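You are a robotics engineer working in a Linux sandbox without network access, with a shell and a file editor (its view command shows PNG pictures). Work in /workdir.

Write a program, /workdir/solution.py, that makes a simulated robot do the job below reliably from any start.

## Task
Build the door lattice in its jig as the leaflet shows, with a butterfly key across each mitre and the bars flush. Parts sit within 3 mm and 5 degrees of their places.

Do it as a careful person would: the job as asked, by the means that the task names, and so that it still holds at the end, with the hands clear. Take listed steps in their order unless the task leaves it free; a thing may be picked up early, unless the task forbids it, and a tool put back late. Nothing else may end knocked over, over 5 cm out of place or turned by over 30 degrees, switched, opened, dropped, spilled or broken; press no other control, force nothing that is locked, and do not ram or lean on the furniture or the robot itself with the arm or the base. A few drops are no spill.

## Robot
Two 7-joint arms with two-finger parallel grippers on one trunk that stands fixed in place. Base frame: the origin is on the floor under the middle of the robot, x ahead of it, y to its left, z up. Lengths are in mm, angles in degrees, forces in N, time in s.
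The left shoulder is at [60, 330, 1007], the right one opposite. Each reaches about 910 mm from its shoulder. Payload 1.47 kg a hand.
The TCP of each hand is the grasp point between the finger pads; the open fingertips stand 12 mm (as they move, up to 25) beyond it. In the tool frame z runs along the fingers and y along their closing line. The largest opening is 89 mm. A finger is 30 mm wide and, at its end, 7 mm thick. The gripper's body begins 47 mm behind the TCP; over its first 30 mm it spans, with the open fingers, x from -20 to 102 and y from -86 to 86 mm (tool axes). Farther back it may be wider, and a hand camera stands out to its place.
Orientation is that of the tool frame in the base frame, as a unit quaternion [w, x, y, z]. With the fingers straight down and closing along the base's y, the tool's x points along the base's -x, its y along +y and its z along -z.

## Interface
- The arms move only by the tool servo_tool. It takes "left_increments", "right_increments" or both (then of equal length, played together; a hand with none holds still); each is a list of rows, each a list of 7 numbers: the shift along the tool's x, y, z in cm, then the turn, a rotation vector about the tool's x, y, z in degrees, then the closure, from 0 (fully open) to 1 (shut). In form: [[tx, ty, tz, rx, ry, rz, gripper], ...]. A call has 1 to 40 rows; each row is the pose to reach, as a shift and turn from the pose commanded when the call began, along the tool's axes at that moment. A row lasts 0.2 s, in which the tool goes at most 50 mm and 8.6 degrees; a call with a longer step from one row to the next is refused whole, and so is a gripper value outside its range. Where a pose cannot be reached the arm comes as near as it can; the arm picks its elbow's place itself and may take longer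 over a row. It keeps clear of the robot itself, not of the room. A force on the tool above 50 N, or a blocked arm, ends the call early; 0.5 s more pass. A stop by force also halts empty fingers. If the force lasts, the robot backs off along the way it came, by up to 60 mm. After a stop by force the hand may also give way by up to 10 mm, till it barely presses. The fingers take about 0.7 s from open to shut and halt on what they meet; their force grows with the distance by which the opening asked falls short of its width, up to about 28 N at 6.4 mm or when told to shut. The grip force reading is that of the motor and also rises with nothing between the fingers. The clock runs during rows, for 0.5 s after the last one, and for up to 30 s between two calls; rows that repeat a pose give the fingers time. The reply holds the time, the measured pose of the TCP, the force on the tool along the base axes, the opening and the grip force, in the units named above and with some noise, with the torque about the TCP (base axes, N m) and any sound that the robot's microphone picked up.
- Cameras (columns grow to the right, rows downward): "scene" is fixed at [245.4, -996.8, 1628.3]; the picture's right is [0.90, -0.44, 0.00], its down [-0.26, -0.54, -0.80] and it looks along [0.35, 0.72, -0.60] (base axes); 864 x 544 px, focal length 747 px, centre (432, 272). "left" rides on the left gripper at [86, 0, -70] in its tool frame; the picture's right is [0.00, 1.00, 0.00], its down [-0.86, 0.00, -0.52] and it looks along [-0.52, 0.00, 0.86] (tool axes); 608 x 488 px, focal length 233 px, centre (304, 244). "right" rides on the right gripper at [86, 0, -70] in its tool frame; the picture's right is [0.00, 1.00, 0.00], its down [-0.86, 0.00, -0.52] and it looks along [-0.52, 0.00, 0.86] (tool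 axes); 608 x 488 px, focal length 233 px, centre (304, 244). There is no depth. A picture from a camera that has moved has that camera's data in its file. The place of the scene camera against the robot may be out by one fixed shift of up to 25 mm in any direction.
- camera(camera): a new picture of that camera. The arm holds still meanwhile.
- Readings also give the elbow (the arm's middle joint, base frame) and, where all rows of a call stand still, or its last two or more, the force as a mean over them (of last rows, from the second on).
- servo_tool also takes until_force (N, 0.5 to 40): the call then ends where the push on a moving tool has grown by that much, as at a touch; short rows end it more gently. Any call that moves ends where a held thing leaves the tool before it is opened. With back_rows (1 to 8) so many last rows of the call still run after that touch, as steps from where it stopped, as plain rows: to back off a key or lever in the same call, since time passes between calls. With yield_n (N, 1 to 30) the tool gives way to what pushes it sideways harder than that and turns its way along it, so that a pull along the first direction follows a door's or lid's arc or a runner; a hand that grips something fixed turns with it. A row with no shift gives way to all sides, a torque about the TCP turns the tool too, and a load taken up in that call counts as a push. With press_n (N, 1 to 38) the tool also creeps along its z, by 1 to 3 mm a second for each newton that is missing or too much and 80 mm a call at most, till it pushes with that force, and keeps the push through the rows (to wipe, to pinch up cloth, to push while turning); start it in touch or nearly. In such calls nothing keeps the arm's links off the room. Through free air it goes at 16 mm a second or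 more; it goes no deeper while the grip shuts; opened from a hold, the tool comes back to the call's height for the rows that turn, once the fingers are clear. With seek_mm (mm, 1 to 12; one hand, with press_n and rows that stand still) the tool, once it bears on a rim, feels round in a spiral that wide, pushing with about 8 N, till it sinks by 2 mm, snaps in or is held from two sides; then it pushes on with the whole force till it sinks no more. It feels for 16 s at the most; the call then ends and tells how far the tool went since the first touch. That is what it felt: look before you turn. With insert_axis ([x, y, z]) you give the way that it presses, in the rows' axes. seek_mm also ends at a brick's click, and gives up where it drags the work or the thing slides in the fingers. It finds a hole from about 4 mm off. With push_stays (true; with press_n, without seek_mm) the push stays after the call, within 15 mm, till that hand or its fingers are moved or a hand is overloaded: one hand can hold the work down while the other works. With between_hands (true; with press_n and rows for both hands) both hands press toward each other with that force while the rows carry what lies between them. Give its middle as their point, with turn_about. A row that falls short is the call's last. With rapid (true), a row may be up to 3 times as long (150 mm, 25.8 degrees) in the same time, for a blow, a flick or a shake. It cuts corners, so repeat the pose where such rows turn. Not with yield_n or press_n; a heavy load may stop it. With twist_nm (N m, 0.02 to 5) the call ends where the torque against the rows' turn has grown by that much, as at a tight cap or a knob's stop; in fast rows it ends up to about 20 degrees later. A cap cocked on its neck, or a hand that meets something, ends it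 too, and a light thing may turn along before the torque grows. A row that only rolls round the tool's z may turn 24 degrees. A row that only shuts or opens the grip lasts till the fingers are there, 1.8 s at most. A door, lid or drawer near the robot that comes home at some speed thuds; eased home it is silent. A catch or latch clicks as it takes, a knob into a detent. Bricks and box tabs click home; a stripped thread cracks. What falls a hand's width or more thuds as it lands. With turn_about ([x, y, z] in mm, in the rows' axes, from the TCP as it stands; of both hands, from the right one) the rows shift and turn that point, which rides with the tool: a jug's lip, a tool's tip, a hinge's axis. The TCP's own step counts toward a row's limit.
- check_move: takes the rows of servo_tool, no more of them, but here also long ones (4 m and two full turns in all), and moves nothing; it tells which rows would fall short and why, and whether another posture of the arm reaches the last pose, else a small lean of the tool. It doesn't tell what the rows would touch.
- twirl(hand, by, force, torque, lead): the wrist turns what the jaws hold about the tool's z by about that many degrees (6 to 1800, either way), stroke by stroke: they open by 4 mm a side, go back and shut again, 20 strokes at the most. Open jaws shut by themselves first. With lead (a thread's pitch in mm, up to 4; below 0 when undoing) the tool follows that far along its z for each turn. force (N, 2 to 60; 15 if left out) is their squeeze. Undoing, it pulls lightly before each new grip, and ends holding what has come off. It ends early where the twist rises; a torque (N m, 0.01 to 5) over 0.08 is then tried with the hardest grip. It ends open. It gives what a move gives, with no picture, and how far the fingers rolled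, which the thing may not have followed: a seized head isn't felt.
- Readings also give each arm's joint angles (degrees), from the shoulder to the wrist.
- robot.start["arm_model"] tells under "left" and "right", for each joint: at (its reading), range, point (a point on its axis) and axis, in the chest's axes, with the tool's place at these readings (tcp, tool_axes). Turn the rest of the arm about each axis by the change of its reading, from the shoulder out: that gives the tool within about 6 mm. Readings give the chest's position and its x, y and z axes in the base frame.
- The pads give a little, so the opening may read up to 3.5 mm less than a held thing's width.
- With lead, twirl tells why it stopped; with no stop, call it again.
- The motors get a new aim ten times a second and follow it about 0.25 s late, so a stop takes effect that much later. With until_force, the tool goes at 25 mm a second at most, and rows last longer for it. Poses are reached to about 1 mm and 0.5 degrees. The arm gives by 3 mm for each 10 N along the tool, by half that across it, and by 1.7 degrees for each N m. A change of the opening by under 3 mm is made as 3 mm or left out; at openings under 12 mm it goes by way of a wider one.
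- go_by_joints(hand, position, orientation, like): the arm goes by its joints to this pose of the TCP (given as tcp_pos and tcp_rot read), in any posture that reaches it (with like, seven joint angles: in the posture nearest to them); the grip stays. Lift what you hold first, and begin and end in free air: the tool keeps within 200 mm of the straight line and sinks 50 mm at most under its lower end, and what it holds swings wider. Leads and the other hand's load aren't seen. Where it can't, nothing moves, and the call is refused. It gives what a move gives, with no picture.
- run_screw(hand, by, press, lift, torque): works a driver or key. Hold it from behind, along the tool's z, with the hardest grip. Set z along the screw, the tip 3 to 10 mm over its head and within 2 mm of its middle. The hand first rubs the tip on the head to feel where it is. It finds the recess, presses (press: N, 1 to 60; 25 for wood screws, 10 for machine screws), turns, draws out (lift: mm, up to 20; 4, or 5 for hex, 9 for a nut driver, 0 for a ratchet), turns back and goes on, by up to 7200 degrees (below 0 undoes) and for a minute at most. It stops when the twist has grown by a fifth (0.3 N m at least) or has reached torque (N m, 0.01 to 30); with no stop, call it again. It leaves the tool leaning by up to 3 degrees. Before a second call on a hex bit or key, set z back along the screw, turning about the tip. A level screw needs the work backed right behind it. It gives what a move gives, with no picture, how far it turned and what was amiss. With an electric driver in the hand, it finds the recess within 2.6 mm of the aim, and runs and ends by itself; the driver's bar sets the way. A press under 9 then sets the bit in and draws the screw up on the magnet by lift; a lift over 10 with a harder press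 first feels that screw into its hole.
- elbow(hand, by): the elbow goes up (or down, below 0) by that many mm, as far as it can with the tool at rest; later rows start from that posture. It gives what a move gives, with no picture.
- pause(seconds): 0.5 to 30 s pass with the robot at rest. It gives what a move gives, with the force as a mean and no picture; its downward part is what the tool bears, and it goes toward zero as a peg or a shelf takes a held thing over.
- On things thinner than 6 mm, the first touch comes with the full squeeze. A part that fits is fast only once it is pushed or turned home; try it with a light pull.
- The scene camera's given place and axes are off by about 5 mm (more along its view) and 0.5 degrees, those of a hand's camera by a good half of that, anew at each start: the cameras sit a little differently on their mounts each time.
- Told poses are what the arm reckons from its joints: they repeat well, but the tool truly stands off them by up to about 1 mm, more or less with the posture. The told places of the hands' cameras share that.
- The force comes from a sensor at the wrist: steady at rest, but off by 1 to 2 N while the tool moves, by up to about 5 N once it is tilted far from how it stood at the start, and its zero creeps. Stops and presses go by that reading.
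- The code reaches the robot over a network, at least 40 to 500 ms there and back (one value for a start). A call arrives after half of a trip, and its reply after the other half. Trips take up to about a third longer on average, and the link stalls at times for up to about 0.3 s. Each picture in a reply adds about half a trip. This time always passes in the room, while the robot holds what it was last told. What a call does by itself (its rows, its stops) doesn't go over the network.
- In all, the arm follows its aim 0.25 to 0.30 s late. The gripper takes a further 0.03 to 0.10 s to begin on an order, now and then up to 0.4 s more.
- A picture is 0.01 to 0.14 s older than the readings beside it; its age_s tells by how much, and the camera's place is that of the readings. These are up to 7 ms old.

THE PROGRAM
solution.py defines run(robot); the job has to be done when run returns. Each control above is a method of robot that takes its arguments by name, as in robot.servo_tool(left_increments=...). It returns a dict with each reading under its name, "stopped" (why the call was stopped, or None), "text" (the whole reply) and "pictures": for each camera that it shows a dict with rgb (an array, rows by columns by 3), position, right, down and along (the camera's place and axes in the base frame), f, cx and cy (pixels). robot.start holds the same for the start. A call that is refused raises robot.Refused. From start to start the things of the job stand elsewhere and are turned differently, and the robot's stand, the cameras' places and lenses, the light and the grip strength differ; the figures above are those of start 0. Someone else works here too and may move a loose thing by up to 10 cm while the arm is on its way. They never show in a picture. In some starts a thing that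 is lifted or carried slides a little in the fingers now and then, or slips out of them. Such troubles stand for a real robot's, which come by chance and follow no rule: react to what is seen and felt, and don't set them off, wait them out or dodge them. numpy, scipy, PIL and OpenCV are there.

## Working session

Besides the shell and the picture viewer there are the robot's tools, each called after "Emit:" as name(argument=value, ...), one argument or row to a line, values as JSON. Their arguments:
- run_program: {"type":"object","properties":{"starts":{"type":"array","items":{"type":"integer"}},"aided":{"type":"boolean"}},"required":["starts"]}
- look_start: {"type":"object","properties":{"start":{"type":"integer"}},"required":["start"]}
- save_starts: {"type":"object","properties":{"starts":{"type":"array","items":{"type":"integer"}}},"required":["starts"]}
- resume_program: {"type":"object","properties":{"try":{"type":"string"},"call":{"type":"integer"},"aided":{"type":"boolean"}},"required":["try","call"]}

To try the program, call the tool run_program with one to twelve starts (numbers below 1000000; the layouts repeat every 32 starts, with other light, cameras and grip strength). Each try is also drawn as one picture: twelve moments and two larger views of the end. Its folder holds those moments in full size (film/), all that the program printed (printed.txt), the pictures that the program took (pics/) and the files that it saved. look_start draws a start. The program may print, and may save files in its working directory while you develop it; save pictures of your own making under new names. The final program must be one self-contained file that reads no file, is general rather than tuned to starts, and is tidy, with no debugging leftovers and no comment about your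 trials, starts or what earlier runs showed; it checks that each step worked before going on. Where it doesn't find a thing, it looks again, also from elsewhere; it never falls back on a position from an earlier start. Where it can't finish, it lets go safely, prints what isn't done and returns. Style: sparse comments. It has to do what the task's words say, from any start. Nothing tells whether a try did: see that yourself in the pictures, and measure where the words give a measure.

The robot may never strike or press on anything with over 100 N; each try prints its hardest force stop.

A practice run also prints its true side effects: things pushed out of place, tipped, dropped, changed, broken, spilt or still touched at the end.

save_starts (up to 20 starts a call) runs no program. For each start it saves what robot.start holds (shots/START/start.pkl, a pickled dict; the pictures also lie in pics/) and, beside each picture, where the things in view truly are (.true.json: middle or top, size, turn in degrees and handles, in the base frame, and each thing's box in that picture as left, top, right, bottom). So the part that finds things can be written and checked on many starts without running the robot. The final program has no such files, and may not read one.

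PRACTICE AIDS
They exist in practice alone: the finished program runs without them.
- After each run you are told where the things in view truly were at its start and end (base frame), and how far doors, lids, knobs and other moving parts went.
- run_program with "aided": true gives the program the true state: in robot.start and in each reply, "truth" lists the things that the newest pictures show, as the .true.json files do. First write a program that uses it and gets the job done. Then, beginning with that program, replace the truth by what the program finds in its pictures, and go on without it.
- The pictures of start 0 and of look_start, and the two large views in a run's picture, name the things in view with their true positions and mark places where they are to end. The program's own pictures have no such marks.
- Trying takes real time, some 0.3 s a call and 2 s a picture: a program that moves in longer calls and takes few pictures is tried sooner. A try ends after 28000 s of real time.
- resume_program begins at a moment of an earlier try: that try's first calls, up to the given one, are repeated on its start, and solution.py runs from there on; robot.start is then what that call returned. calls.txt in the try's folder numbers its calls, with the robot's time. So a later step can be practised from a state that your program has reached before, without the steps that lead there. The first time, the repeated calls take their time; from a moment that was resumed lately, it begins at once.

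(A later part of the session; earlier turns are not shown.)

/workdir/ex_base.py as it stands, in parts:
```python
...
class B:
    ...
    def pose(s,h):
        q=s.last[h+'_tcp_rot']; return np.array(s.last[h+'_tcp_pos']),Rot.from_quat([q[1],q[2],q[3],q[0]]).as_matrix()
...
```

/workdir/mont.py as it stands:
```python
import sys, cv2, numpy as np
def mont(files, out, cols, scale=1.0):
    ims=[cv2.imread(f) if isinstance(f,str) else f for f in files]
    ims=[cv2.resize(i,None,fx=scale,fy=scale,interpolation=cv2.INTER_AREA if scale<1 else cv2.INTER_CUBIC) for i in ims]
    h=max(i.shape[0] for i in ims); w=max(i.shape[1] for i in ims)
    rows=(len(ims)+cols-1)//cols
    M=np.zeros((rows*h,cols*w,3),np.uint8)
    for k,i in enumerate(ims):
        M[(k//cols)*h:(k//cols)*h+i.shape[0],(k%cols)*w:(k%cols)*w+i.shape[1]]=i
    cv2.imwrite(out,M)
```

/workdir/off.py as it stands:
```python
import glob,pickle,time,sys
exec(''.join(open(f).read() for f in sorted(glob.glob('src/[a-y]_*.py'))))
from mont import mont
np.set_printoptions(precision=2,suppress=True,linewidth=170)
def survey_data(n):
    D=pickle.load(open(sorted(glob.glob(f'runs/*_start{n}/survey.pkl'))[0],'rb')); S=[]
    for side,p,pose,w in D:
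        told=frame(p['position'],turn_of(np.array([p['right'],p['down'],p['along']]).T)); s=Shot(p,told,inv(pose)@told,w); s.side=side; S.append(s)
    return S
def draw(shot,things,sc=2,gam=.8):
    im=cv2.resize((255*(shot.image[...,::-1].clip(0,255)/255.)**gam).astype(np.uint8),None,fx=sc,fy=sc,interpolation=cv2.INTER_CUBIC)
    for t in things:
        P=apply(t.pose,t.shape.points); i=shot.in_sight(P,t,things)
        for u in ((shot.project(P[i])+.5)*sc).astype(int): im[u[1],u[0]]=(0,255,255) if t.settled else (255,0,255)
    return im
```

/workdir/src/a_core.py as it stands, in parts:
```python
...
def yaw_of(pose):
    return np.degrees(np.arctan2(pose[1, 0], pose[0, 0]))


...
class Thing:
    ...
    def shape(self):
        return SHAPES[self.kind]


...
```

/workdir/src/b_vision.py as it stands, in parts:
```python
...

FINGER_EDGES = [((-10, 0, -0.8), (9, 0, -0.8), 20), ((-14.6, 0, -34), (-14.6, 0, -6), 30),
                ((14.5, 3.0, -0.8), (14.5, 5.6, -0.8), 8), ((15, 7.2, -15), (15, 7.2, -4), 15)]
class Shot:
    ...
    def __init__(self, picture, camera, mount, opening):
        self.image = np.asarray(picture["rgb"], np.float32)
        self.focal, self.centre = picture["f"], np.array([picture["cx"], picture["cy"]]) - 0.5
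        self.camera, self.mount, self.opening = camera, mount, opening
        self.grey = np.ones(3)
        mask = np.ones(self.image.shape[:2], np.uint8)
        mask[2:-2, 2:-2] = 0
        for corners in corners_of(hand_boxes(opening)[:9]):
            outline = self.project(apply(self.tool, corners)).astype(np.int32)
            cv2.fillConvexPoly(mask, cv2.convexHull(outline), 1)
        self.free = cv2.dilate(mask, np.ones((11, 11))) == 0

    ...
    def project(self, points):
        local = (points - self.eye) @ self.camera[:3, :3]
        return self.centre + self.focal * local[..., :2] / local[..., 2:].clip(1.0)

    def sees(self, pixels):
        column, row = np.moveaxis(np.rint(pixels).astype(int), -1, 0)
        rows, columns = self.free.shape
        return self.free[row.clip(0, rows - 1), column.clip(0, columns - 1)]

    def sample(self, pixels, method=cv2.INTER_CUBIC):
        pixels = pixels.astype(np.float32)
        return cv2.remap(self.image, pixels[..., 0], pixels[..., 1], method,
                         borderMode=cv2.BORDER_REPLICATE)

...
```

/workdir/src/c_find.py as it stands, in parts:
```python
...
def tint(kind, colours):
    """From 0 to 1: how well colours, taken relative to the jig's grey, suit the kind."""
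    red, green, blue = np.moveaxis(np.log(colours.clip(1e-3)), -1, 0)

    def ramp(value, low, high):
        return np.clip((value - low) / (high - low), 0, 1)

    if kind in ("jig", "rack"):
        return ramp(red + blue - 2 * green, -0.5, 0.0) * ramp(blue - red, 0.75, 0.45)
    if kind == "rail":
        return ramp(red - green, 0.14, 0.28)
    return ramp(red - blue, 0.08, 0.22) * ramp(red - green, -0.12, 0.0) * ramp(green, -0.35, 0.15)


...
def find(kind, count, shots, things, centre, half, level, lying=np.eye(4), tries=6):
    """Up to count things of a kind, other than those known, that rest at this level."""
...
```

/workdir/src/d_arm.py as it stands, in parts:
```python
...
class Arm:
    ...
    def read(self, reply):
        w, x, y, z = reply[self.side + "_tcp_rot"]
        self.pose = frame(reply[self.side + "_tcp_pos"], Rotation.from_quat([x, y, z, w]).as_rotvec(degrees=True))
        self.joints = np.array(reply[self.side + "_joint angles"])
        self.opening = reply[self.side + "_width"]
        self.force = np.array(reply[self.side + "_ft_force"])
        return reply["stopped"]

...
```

View /workdir/tmp/ov.png

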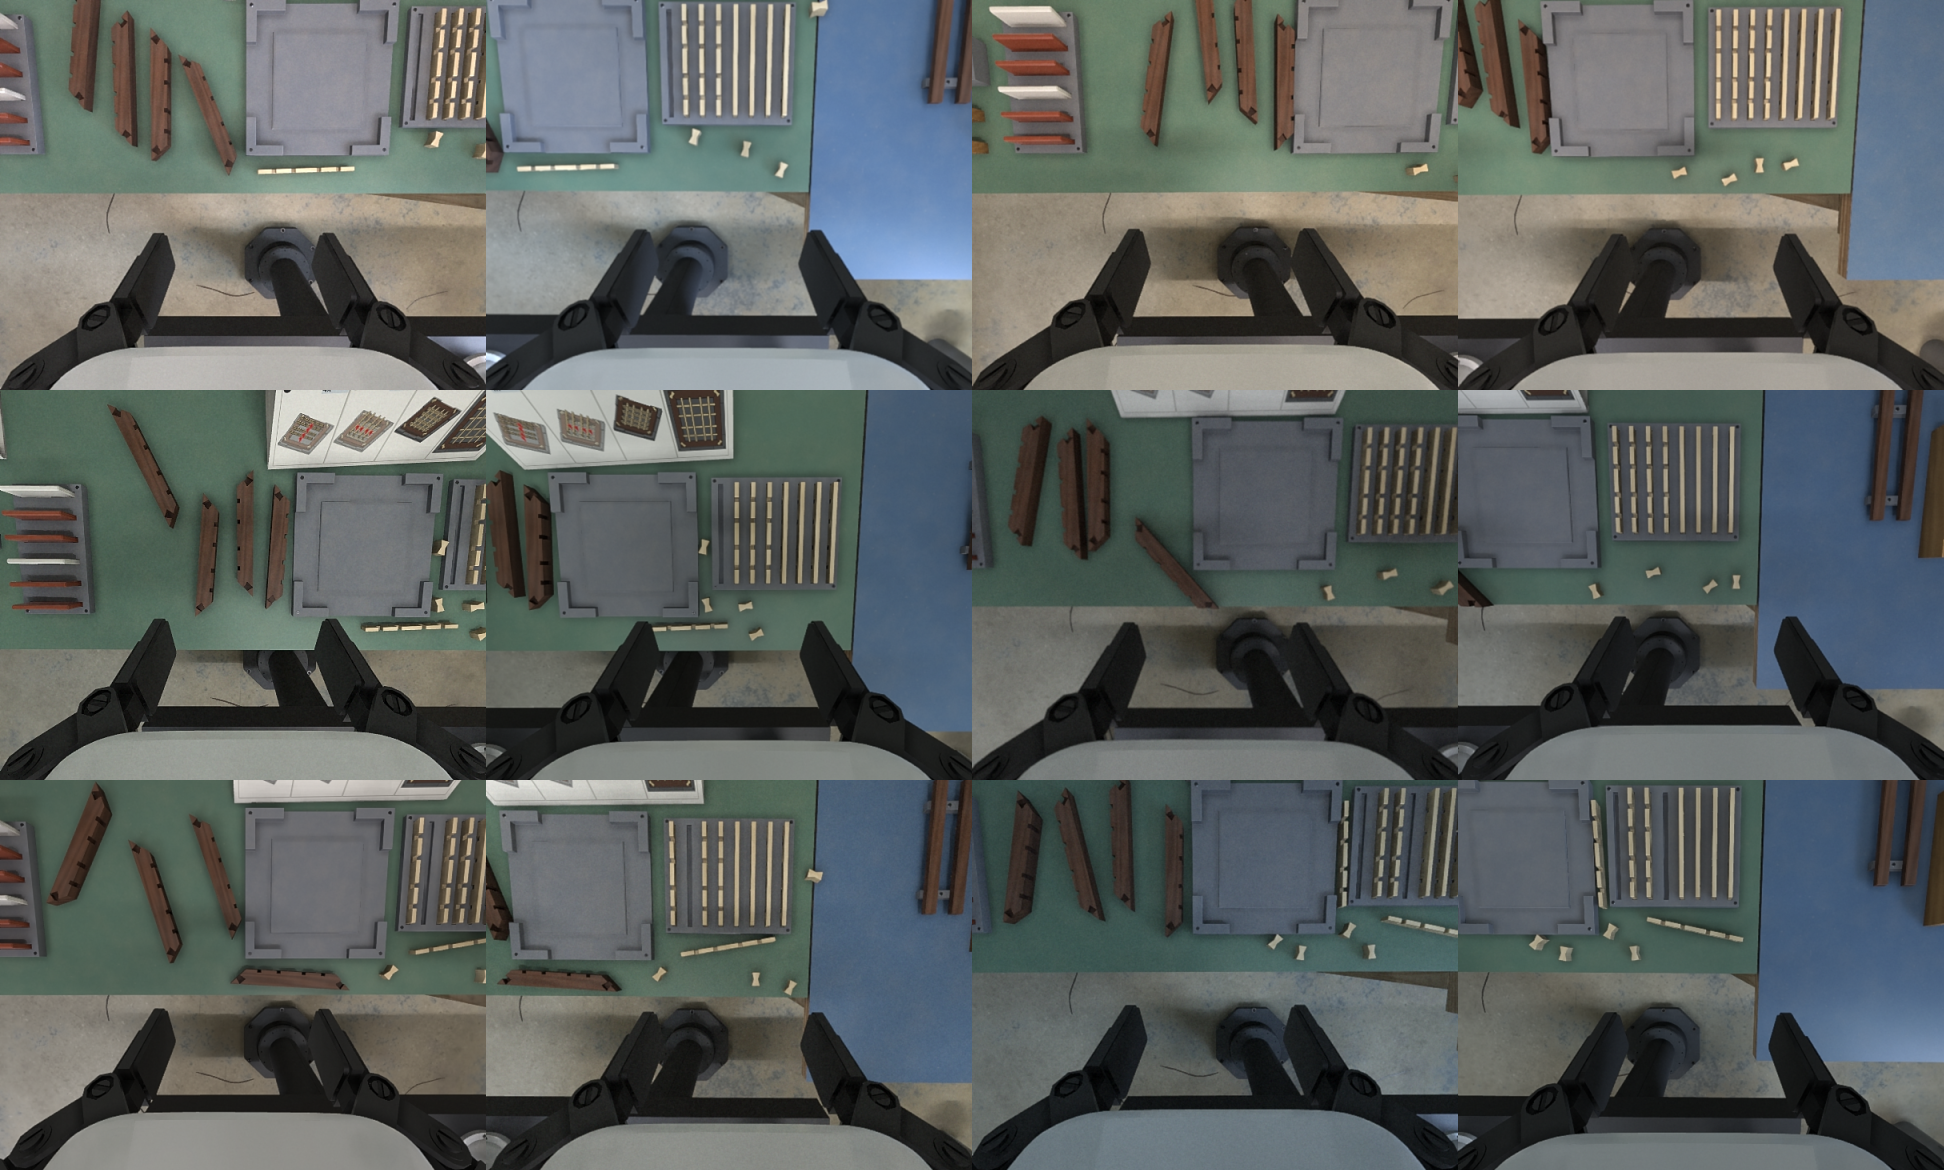

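View /workdir/start0/pics/000_scene.png

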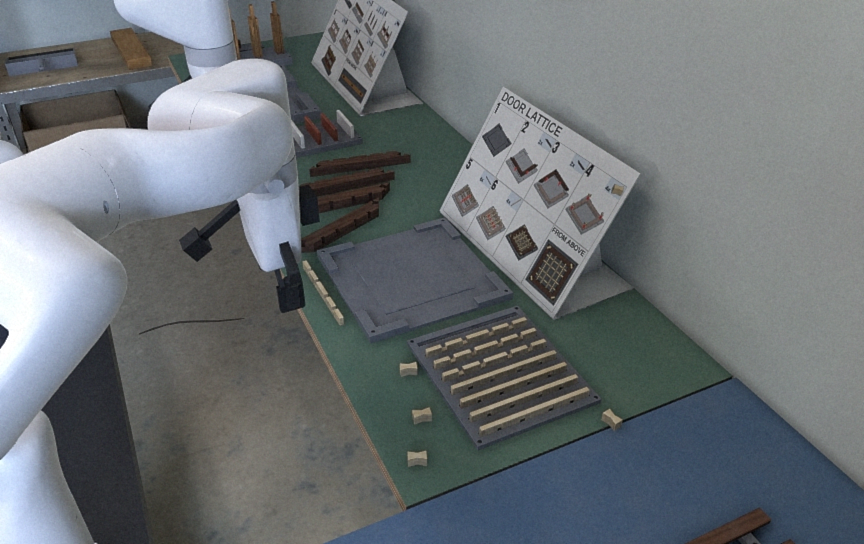

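```bash
cd /workdir && cat >> off.py <<'EOF'
JIGS={0:(722,79),1:(671,28),2:(622,129),3:(670,29),4:(720,29),5:(621,-21),6:(720,-72),7:(671,-21),8:(671,30),9:(621,79),10:(671,79),11:(621,-22),12:(620,29),13:(672,78),14:(671,-72),15:(570.5,-20.4),16:(721,28),17:(670,128),18:(722,27),19:(672,-20),20:(720,78),21:(671,-21),22:(672,77),23:(670,78),24:(721,-22),25:(622,80),26:(722,-20),27:(621,28),28:(720,78),29:(721,129),30:(720,30),31:(622,77)}
EOF
cat > v2.py <<'EOF'
from off import *
def col(s,c,h,z):
    g=np.stack(np.meshgrid(np.linspace(c[0]-h[0],c[0]+h[0],9),np.linspace(c[1]-h[1],c[1]+h[1],9),[z]),-1).reshape(-1,1,3)
    p=s.project(g); ok=s.sees(p)
    if ok.sum()<10: return np.full(3,np.nan)
    return np.median(s.sample(p)[ok],0)
for n in range(32):
    S=survey_data(n); J=np.array(JIGS[n])
    for s in S[:2]:
        body=np.median(s.image[455:485,220:390].reshape(-1,3),0)
        jig=col(s,J,(80,80),751); tab=col(s,J+(-200,0),(25,250),740); fl=col(s,J+(-280,0),(20,250),740)
        print(n,body,'jig',np.log(jig/body),'tab',np.log(tab/jig),'floor',np.log(fl/jig),'blue',np.log(col(s,J+(-50,-560),(60,40),740)/jig))
EOF
OMP_NUM_THREADS=1 python v2.py
```

```text
0 [183. 181. 176.] jig [-0.22 -0.22 -0.13] tab [-0.16  0.02 -0.13] floor [ 0.18  0.1  -0.08] blue [nan nan nan]
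0 [164. 174. 179.] jig [-0.22 -0.2  -0.1 ] tab [-0.17  0.01 -0.16] floor [ 0.1   0.04 -0.09] blue [-0.31 -0.11  0.05]
1 [150. 157. 159.] jig [-0.23 -0.22 -0.13] tab [-0.04  0.13  0.  ] floor [0.14 0.12 0.03] blue [nan nan nan]
1 [221. 209. 204.] jig [-0.26 -0.24 -0.15] tab [-0.16  0.03 -0.14] floor [ 0.09  0.06 -0.06] blue [-0.24 -0.04  0.12]
2 [180. 178. 161.] jig [-0.29 -0.27 -0.21] tab [-0.1   0.06 -0.1 ] floor [-0.48 -0.56 -0.68] blue [nan nan nan]
2 [170. 177. 167.] jig [-0.23 -0.23 -0.17] tab [-0.12  0.04 -0.13] floor [ 0.04 -0.01 -0.16] blue [-0.34 -0.14  0.03]
3 [128. 129. 125.] jig [-0.27 -0.27 -0.2 ] tab [0.02 0.19 0.01] floor [-0.1  -0.15 -0.26] blue [nan nan nan]
3 [128. 130. 129.] jig [-0.24 -0.24 -0.18] tab [-0.02  0.13 -0.07] floor [-0.14 -0.19 -0.35] blue [-0.28 -0.05  0.15]
4 [165. 165. 154.] jig [-0.26 -0.26 -0.19] tab [-0.13  0.03 -0.14] floor [ 0.19  0.13 -0.02] blue [nan nan nan]
4 [149. 158. 150.] jig [-0.24 -0.24 -0.16] tab [-0.19 -0.   -0.18] floor [ 0.06  0.02 -0.12] blue [-0.24 -0.02  0.16]
5 [149. 146. 136.] jig [-0.31 -0.31 -0.23] tab [-0.09  0.08 -0.07] floor [-0.01 -0.09 -0.25] blue [nan nan nan]
5 [138. 144. 141.] jig [-0.35 -0.34 -0.27] tab [-0.1   0.08 -0.09] floor [-0.13 -0.19 -0.34] blue [-0.19  0.02  0.2 ]
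6 [170. 165. 153.] jig [-0.2  -0.2  -0.13] tab [-0.1   0.07 -0.08] floor [0.21 0.15 0.  ] blue [nan nan nan]
6 [165. 160. 152.] jig [-0.21 -0.21 -0.15] tab [-0.17  0.   -0.17] floor [ 0.16  0.1  -0.04] blue [-0.34 -0.11  0.07]
7 [159. 159. 155.] jig [-0.26 -0.26 -0.18] tab [-0.1   0.06 -0.07] floor [-0.15 -0.21 -0.36] blue [nan nan nan]
7 [181. 187. 185.] jig [-0.24 -0.22 -0.15] tab [-0.16  0.01 -0.14] floor [-0.34 -0.45 -0.64] blue [-0.23 -0.01  0.15]
8 [166. 177. 176.] jig [-0.14 -0.15 -0.1 ] tab [-0.09  0.07 -0.06] floor [-0.16 -0.18 -0.3 ] blue [nan nan nan]
8 [175. 181. 177.] jig [-0.2  -0.2  -0.14] tab [-0.14  0.02 -0.16] floor [-0.16 -0.19 -0.31] blue [-0.08  0.11  0.23]
9 [155. 152. 145.] jig [-0.27 -0.28 -0.2 ] tab [-0.06  0.11 -0.05] floor [-0.31 -0.35 -0.52] blue [nan nan nan]
9 [128. 135. 132.] jig [-0.37 -0.36 -0.29] tab [-0.11  0.08 -0.09] floor [-0.   -0.05 -0.18] blue [-0.21 -0.    0.18]
10 [118. 123. 121.] jig [-0.34 -0.33 -0.24] tab [-0.06  0.09 -0.08] floor [-0.17 -0.2  -0.38] blue [nan nan nan]
10 [127. 121. 111.] jig [-0.3  -0.32 -0.24] tab [-0.16  0.02 -0.15] floor [-0.04 -0.08 -0.25] blue [-0.26 -0.03  0.15]
11 [149. 146. 143.] jig [-0.23 -0.22 -0.14] tab [-0.01  0.13 -0.01] floor [ 0.04 -0.04 -0.21] blue [nan nan nan]
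11 [128. 136. 138.] jig [-0.21 -0.21 -0.12] tab [-0.09  0.08 -0.09] floor [-0.29 -0.32 -0.44] blue [-0.32 -0.1   0.08]
12 [164. 169. 163.] jig [-0.31 -0.3  -0.24] tab [-0.04  0.13  0.  ] floor [-0.02 -0.06 -0.17] blue [nan nan nan]
12 [118. 116. 113.] jig [-0.26 -0.25 -0.19] tab [-0.17  0.03 -0.16] floor [-0.03 -0.09 -0.24] blue [-0.28 -0.06  0.14]
13 [127. 126. 117.] jig [-0.19 -0.17 -0.09] tab [-0.16  0.02 -0.15] floor [-0.2  -0.28 -0.47] blue [nan nan nan]
13 [137. 142. 137.] jig [-0.24 -0.23 -0.15] tab [-0.16  0.02 -0.15] floor [-0.2  -0.26 -0.43] blue [-0.34 -0.12  0.07]
14 [164. 160. 155.] jig [-0.29 -0.29 -0.22] tab [-0.04  0.13 -0.03] floor [ 0.07  0.01 -0.16] blue [nan nan nan]
14 [167. 160. 157.] jig [-0.3  -0.29 -0.23] tab [-0.16  0.02 -0.15] floor [-0.19 -0.25 -0.43] blue [-0.21 -0.01  0.18]
15 [151. 156. 148.] jig [-0.28 -0.27 -0.2 ] tab [-0.03  0.1  -0.04] floor [ 0.03 -0.03 -0.21] blue [nan nan nan]
15 [127. 132. 128.] jig [-0.33 -0.32 -0.26] tab [-0.11  0.07 -0.1 ] floor [ 0.12  0.07 -0.05] blue [-0.25 -0.04  0.15]
16 [158. 154. 144.] jig [-0.33 -0.33 -0.29] tab [-0.14  0.04 -0.11] floor [ 0.13  0.08 -0.05] blue [nan nan nan]
16 [135. 133. 127.] jig [-0.34 -0.33 -0.28] tab [-0.11  0.06 -0.12] floor [ 0.05 -0.01 -0.16] blue [-0.21  0.01  0.21]
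17 [123. 127. 126.] jig [-0.39 -0.38 -0.29] tab [-0.18 -0.   -0.19] floor [-0.16 -0.24 -0.45] blue [nan nan nan]
17 [120. 126. 126.] jig [-0.3 -0.3 -0.2] tab [-0.17  0.03 -0.15] floor [ 0.03 -0.02 -0.18] blue [-0.27 -0.06  0.12]
18 [144. 145. 144.] jig [-0.22 -0.21 -0.14] tab [-0.15  0.03 -0.13] floor [ 0.19  0.13 -0.  ] blue [nan nan nan]
18 [132. 133. 133.] jig [-0.22 -0.21 -0.16] tab [-0.2  -0.01 -0.19] floor [ 0.09  0.04 -0.11] blue [-0.29 -0.06  0.13]
19 [161. 172. 175.] jig [-0.24 -0.23 -0.16] tab [-0.08  0.09 -0.04] floor [ 0.01 -0.04 -0.16] blue [nan nan nan]
19 [155. 161. 159.] jig [-0.28 -0.26 -0.19] tab [-0.14  0.03 -0.14] floor [-0.26 -0.31 -0.5 ] blue [-0.21 -0.    0.17]
20 [151. 148. 137.] jig [-0.18 -0.2  -0.11] tab [-0.14  0.04 -0.12] floor [0.24 0.17 0.01] blue [nan nan nan]
20 [145. 137. 130.] jig [-0.3  -0.28 -0.21] tab [-0.19 -0.01 -0.18] floor [ 0.14  0.07 -0.08] blue [-0.2  -0.    0.17]
21 [144. 146. 141.] jig [-0.26 -0.25 -0.18] tab [-0.13  0.05 -0.12] floor [-0.1  -0.16 -0.32] blue [nan nan nan]
21 [166. 161. 155.] jig [-0.26 -0.25 -0.19] tab [-0.18 -0.   -0.16] floor [-0.23 -0.29 -0.45] blue [-0.23 -0.02  0.17]
22 [126. 138. 134.] jig [-0.28 -0.26 -0.18] tab [-0.16  0.01 -0.14] floor [-0.17 -0.24 -0.37] blue [nan nan nan]
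22 [127. 124. 112.] jig [-0.34 -0.33 -0.24] tab [-0.18 -0.01 -0.19] floor [-0.   -0.06 -0.13] blue [-0.26 -0.05  0.13]
23 [144. 143. 139.] jig [-0.28 -0.27 -0.21] tab [-0.23 -0.06 -0.23] floor [-0.25 -0.33 -0.51] blue [nan nan nan]
23 [136. 139. 134.] jig [-0.22 -0.2  -0.13] tab [-0.22 -0.11 -0.28] floor [-0.03 -0.1  -0.29] blue [-0.36 -0.14  0.04]
24 [144. 145. 134.] jig [-0.24 -0.25 -0.16] tab [0.1  0.25 0.04] floor [0.22 0.16 0.01] blue [nan nan nan]
24 [119. 124. 117.] jig [-0.26 -0.27 -0.19] tab [ 0.06  0.22 -0.  ] floor [ 0.11  0.09 -0.07] blue [-0.28 -0.04  0.14]
25 [123. 124. 119.] jig [-0.29 -0.28 -0.2 ] tab [-0.12  0.06 -0.08] floor [-0.19 -0.22 -0.36] blue [nan nan nan]
25 [153. 151. 145.] jig [-0.29 -0.28 -0.19] tab [-0.15  0.03 -0.16] floor [ 0.07  0.04 -0.1 ] blue [-0.28 -0.07  0.09]
26 [158. 163. 156.] jig [-0.33 -0.33 -0.26] tab [-0.1   0.08 -0.1 ] floor [0.24 0.18 0.02] blue [nan nan nan]
26 [152. 152. 147.] jig [-0.25 -0.25 -0.18] tab [-0.19 -0.   -0.17] floor [ 0.18  0.12 -0.01] blue [-0.27 -0.06  0.13]
27 [134. 133. 123.] jig [-0.24 -0.23 -0.13] tab [0.07 0.21 0.04] floor [0.29 0.26 0.17] blue [nan nan nan]
27 [154. 155. 145.] jig [-0.29 -0.27 -0.18] tab [-0.03  0.13 -0.07] floor [0.55 0.45 0.28] blue [-0.22 -0.02  0.18]
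28 [140. 141. 131.] jig [-0.26 -0.24 -0.18] tab [-0.18  0.   -0.18] floor [ 0.19  0.13 -0.03] blue [nan nan nan]
28 [162. 159. 148.] jig [-0.34 -0.33 -0.26] tab [-0.2  -0.02 -0.19] floor [ 0.19  0.13 -0.01] blue [-0.26 -0.05  0.14]
29 [107. 120. 127.] jig [-0.28 -0.26 -0.18] tab [-0.12  0.06 -0.1 ] floor [0.25 0.21 0.07] blue [nan nan nan]
29 [113. 121. 122.] jig [-0.22 -0.21 -0.14] tab [-0.2  -0.01 -0.19] floor [ 0.09  0.02 -0.14] blue [-0.31 -0.08  0.12]
30 [137. 133. 125.] jig [-0.17 -0.16 -0.07] tab [-0.16  0.02 -0.14] floor [0.2  0.15 0.03] blue [nan nan nan]
30 [127. 129. 126.] jig [-0.2  -0.19 -0.11] tab [-0.2   0.   -0.17] floor [ 0.09  0.04 -0.09] blue [-0.3  -0.08  0.11]
31 [177. 175. 172.] jig [-0.32 -0.31 -0.24] tab [-0.1   0.04 -0.12] floor [-0.22 -0.26 -0.4 ] blue [nan nan nan]
31 [144. 149. 153.] jig [-0.34 -0.32 -0.26] tab [-0.19 -0.01 -0.18] floor [ 0.01 -0.05 -0.18] blue [-0.25 -0.05  0.14]
```

```bash
cd /workdir && cat > v2.py <<'EOF'
from off import *
def col(s,c,h,z):
    g=np.stack(np.meshgrid(np.linspace(c[0]-h[0],c[0]+h[0],9),np.linspace(c[1]-h[1],c[1]+h[1],9),[z]),-1).reshape(-1,1,3)
    p=s.project(g); ok=s.sees(p)
    if ok.sum()<10: return np.full(3,np.nan)
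    return np.median(s.sample(p)[ok],0)
for n in (1,8,15,24,27):
    S=survey_data(n); J=np.array(JIGS[n])
    for s in sorted(S,key=lambda s:s.side):
        body=np.median(s.image[455:485,220:390].reshape(-1,3),0)
        jig=col(s,J,(80,80),751); bar=col(s,J+(25,-305-48),(80,1),763)
        print(n,s.side,body,'jig',jig,np.log(jig/body),'bar',np.log(bar/body)+(.26,.255,.18))
EOF
OMP_NUM_THREADS=1 python v2.py
```

```text
1 left [150. 157. 159.] jig [119.15 126.05 139.55] [-0.23 -0.22 -0.13] bar [nan nan nan]
1 left [154. 161. 165.] jig [124.83 133.33 148.39] [-0.21 -0.19 -0.11] bar [nan nan nan]
1 left [153. 160. 163.] jig [127.77 136.51 151.56] [-0.18 -0.16 -0.07] bar [nan nan nan]
1 left [152. 160. 162.] jig [nan nan nan] [nan nan nan] bar [nan nan nan]
1 left [161. 170. 173.] jig [nan nan nan] [nan nan nan] bar [nan nan nan]
1 left [161. 169. 173.] jig [127.58 136.01 150.6 ] [-0.23 -0.22 -0.14] bar [nan nan nan]
1 left [164. 172. 177.] jig [121.31 130.12 144.38] [-0.3  -0.28 -0.2 ] bar [nan nan nan]
1 right [221. 209. 204.] jig [171.12 165.04 175.57] [-0.26 -0.24 -0.15] bar [0.4  0.46 0.25]
1 right [222. 209. 205.] jig [171.67 166.55 177.56] [-0.26 -0.23 -0.14] bar [nan nan nan]
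1 right [204. 193. 188.] jig [161.7  155.77 164.11] [-0.23 -0.21 -0.14] bar [0.48 0.51 0.31]
1 right [212. 201. 198.] jig [nan nan nan] [nan nan nan] bar [0.44 0.49 0.28]
1 right [224. 214. 212.] jig [nan nan nan] [nan nan nan] bar [0.39 0.43 0.22]
1 right [212. 202. 199.] jig [161.47 156.61 165.72] [-0.27 -0.25 -0.18] bar [0.44 0.42 0.21]
1 right [239. 226. 224.] jig [162.39 157.72 168.77] [-0.39 -0.36 -0.28] bar [0.33 0.36 0.16]
8 left [166. 177. 176.] jig [144.59 152.05 159.08] [-0.14 -0.15 -0.1 ] bar [nan nan nan]
8 left [157. 167. 166.] jig [139.35 146.83 153.51] [-0.12 -0.13 -0.08] bar [nan nan nan]
8 left [175. 187. 185.] jig [157.48 167.71 177.76] [-0.11 -0.11 -0.04] bar [nan nan nan]
8 left [170. 183. 181.] jig [nan nan nan] [nan nan nan] bar [nan nan nan]
8 left [159. 171. 169.] jig [nan nan nan] [nan nan nan] bar [nan nan nan]
8 left [158. 169. 167.] jig [139.93 148.61 155.79] [-0.12 -0.13 -0.07] bar [nan nan nan]
8 left [168. 175. 171.] jig [128.82 135.79 143.11] [-0.27 -0.25 -0.18] bar [nan nan nan]
8 right [175. 181. 177.] jig [143.18 148.54 154.29] [-0.2  -0.2  -0.14] bar [0.64 0.6  0.39]
8 right [160. 164. 159.] jig [132.56 138.18 144.08] [-0.19 -0.17 -0.1 ] bar [nan nan nan]
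8 right [190. 194. 186.] jig [158.58 162.37 167.45] [-0.18 -0.18 -0.11] bar [0.55 0.53 0.45]
8 right [174. 179. 174.] jig [nan nan nan] [nan nan nan] bar [0.64 0.61 0.42]
8 right [188. 194. 187.] jig [nan nan nan] [nan nan nan] bar [0.55 0.51 0.34]
8 right [188. 193. 185.] jig [146.47 151.96 156.54] [-0.25 -0.24 -0.17] bar [0.56 0.53 0.32]
8 right [183. 186. 178.] jig [128.91 134.18 140.47] [-0.35 -0.33 -0.24] bar [-0.31 -0.36 -0.41]
15 left [151. 156. 148.] jig [114.43 118.57 120.88] [-0.28 -0.27 -0.2 ] bar [nan nan nan]
15 left [135. 138. 132.] jig [ 96.36  99.39 100.87] [-0.34 -0.33 -0.27] bar [nan nan nan]
15 left [136. 141. 133.] jig [106.92 110.13 112.63] [-0.24 -0.25 -0.17] bar [nan nan nan]
15 left [140. 145. 137.] jig [nan nan nan] [nan nan nan] bar [nan nan nan]
15 left [140. 145. 136.] jig [nan nan nan] [nan nan nan] bar [nan nan nan]
15 left [145. 149. 141.] jig [107.43 110.75 113.05] [-0.3  -0.3  -0.22] bar [nan nan nan]
15 left [158. 159. 152.] jig [106.61 109.66 112.09] [-0.39 -0.37 -0.3 ] bar [nan nan nan]
15 right [127. 132. 128.] jig [91.24 96.07 99.07] [-0.33 -0.32 -0.26] bar [0.56 0.44 0.18]
15 right [138. 143. 138.] jig [86.5  91.37 94.77] [-0.47 -0.45 -0.38] bar [nan nan nan]
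15 right [140. 146. 141.] jig [109.82 114.98 119.2 ] [-0.24 -0.24 -0.17] bar [0.62 0.5  0.25]
15 right [138. 143. 139.] jig [nan nan nan] [nan nan nan] bar [0.66 0.55 0.3 ]
15 right [131. 137. 132.] jig [101.78 106.39 109.66] [-0.25 -0.25 -0.19] bar [0.6  0.48 0.24]
15 right [134. 139. 133.] jig [ 99.16 104.33 107.99] [-0.3  -0.29 -0.21] bar [0.55 0.44 0.2 ]
15 right [153. 157. 151.] jig [ 97.55 102.49 105.65] [-0.45 -0.43 -0.36] bar [0.49 0.39 0.16]
24 left [144. 145. 134.] jig [113.38 113.18 113.8 ] [-0.24 -0.25 -0.16] bar [nan nan nan]
24 left [141. 141. 131.] jig [124.   120.96 119.49] [-0.13 -0.15 -0.09] bar [nan nan nan]
24 left [136. 135. 124.] jig [nan nan nan] [nan nan nan] bar [nan nan nan]
24 left [135. 133. 121.] jig [nan nan nan] [nan nan nan] bar [nan nan nan]
24 left [142. 142. 131.] jig [nan nan nan] [nan nan nan] bar [nan nan nan]
24 left [139. 140. 129.] jig [113.6  112.82 113.93] [-0.2  -0.22 -0.12] bar [nan nan nan]
24 left [140. 140. 131.] jig [106.87 106.63 107.4 ] [-0.27 -0.27 -0.2 ] bar [nan nan nan]
24 right [119. 124. 117.] jig [92.07 95.1  96.94] [-0.26 -0.27 -0.19] bar [0.66 0.54 0.29]
24 right [130. 135. 127.] jig [105.98 108.26 108.5 ] [-0.2  -0.22 -0.16] bar [nan nan nan]
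24 right [124. 128. 121.] jig [102.66 104.76 105.75] [-0.19 -0.2  -0.13] bar [nan nan nan]
24 right [124. 130. 124.] jig [nan nan nan] [nan nan nan] bar [nan nan nan]
24 right [127. 133. 126.] jig [nan nan nan] [nan nan nan] bar [0.61 0.48 0.22]
24 right [124. 129. 122.] jig [94.9  98.35 99.76] [-0.27 -0.27 -0.2 ] bar [0.54 0.42 0.15]
24 right [130. 135. 128.] jig [80.86 84.76 84.95] [-0.47 -0.47 -0.41] bar [nan nan nan]
27 left [134. 133. 123.] jig [105.55 105.88 107.68] [-0.24 -0.23 -0.13] bar [nan nan nan]
27 left [139. 138. 129.] jig [104.41 105.59 107.94] [-0.29 -0.27 -0.18] bar [nan nan nan]
27 left [126. 126. 116.] jig [105.02 105.91 107.93] [-0.18 -0.17 -0.07] bar [nan nan nan]
27 left [124. 124. 114.] jig [nan nan nan] [nan nan nan] bar [nan nan nan]
27 left [153. 154. 144.] jig [nan nan nan] [nan nan nan] bar [nan nan nan]
27 left [130. 129. 122.] jig [ 99.77 100.21 102.53] [-0.26 -0.25 -0.17] bar [nan nan nan]
27 left [149. 148. 140.] jig [104.16 105.41 107.28] [-0.36 -0.34 -0.27] bar [nan nan nan]
27 right [154. 155. 145.] jig [115.02 118.01 120.82] [-0.29 -0.27 -0.18] bar [0.53 0.44 0.22]
27 right [157. 158. 149.] jig [111.41 114.92 118.58] [-0.34 -0.32 -0.23] bar [0.61 0.51 0.3 ]
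27 right [155. 157. 147.] jig [117.77 120.64 123.48] [-0.27 -0.26 -0.17] bar [0.59 0.49 0.28]
27 right [149. 152. 142.] jig [nan nan nan] [nan nan nan] bar [0.66 0.55 0.33]
27 right [143. 146. 136.] jig [nan nan nan] [nan nan nan] bar [0.62 0.5  0.29]
27 right [158. 161. 152.] jig [117.9  120.79 123.95] [-0.29 -0.29 -0.2 ] bar [0.51 0.41 0.21]
27 right [144. 146. 137.] jig [103.85 107.03 110.86] [-0.33 -0.31 -0.21] bar [0.61 0.53 0.36]
```

```bash
cd /workdir && python - <<'EOF'
import re
s=open('src/b_vision.py').read()
s=s.replace("""        self.grey = np.ones(3)
""","""        rows, columns = self.image.shape[:2]
        housing = self.image[-rows // 15:-3, 3 * columns // 8:5 * columns // 8]
        self.grey = np.median(housing, axis=(0, 1)).clip(20) * JIG_TO_HOUSING
""")
s=s.replace("FINGER_EDGES = [","JIG_TO_HOUSING = np.array([0.771, 0.775, 0.835])\nFINGER_EDGES = [")
open('src/b_vision.py','w').write(s)
s=open('src/c_find.py').read()
s=s.replace("""        return ramp(red + blue - 2 * green, -0.5, 0.0) * ramp(blue - red, 0.75, 0.45)""",
"""        return ramp(red + blue - 2 * green, -0.22, -0.1) * ramp(np.abs(blue - red), 0.2, 0.1) * ramp(green, 0.55, 0.3)""")
open('src/c_find.py','w').write(s)
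EOF
cat > t1.py <<'EOF'
from off import *
def scene(n,S=None):
    S=S or survey_data(n); t=time.time()
    f=find('jig',1,[S[0],S[1],S[7],S[13]],[],(650,0),(350,400),740); jig=f[0]; jig.settled=True; J=jig.pose[:2,3]; z=jig.pose[2,3]
    T=[jig]
    T+=find('rack',1,S,T,J+(0,-300),(300,300),z)
    for kind,cnt,lev in (('rail',4,0),):
        T+=find(kind,cnt,S,T,J,(290,600),z+lev)
    return S,T,time.time()-t
if __name__=='__main__':
  for n in map(int,sys.argv[1:]):
    S,T,t=scene(n)
    print(n,f'{t:.1f}s',' | '.join(f'{j.kind} {j.pose[:3,3].round(1)} {yaw_of(j.pose):.1f} {j.support:.2f}' for j in T))
EOF
export OMP_NUM_THREADS=1; (python t1.py $(seq 0 15) > tmp/a.txt 2>&1 &  python t1.py $(seq 16 31) > tmp/b.txt 2>&1; wait); cat tmp/a.txt tmp/b.txt
```

```text
0 1.7s jig [717.2  78.4 738.9] -89.9 0.61 | rack [ 749.6 -226.1  742.8] -0.1 0.67 | rail [715.7 465.6 739. ] -1.4 0.98 | rail [652.6 292.1 739.5] -157.7 0.99 | rail [787.  540.3 739.2] -8.6 0.99 | rail [685.6 394.1 738.9] 177.7 0.99
  reject rail [784.34 460.83 736.72] 0.27
  reject rail [763.77 248.84 737.6 ] 0.21
  reject rail [830.25 432.17 737.08] 0.29
  reject rail [737.27 332.01 737.21] 0.12
  reject rail [689.8  425.87 737.48] 0.13
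  reject rail [763.64 410.36 737.61] 0.2
  reject rail [810.24 292.18 737.9 ] 0.05
1 2.8s jig [670.5  27.7 738. ] -90.1 0.88 | rack [ 695.1 -276.2  737.9] -0.0 0.72 | rail [750.8 278.2 737.6] -3.6 0.98 | rail [760.4 212.6 738.1] 178.3 0.78 | rail [708.6 375.1 737.2] 178.4 0.95
  reject jig [623.9  130.28 740.47] 0.5
  reject jig [618.71 -37.12 739.01] 0.14
  reject jig [763.67 132.09 736.89] 0.1
  reject jig [ 660.74 -205.01  736.99] 0.14
  reject jig [457.39 134.48 737.72] 0.12
  reject jig [623.44 272.01 739.69] 0.18
Traceback (most recent call last):
  File "/workdir/t1.py", line 12, in <module>
    S,T,t=scene(n)
          ~~~~~^^^
  File "/workdir/t1.py", line 4, in scene
    f=find('jig',1,[S[0],S[1],S[7],S[13]],[],(650,0),(350,400),740); jig=f[0]; jig.settled=True; J=jig.pose[:2,3]; z=jig.pose[2,3]
                                                                         ~^^^
IndexError: list index out of range
  reject jig [701.62  29.7  740.75] 0.27
  reject jig [ 707.98 -149.74  738.35] 0.21
  reject jig [718.8  194.55 736.88] 0.14
  reject jig [ 759.46 -306.83  739.09] 0.19
  reject jig [859.79  25.39 744.59] 0.05
  reject jig [ 381.3  -252.24  739.9 ] 0.14
Traceback (most recent call last):
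  File "/workdir/t1.py", line 12, in <module>
    S,T,t=scene(n)
          ~~~~~^^^
  File "/workdir/t1.py", line 4, in scene
    f=find('jig',1,[S[0],S[1],S[7],S[13]],[],(650,0),(350,400),740); jig=f[0]; jig.settled=True; J=jig.pose[:2,3]; z=jig.pose[2,3]
                                                                         ~^^^
IndexError: list index out of range
```

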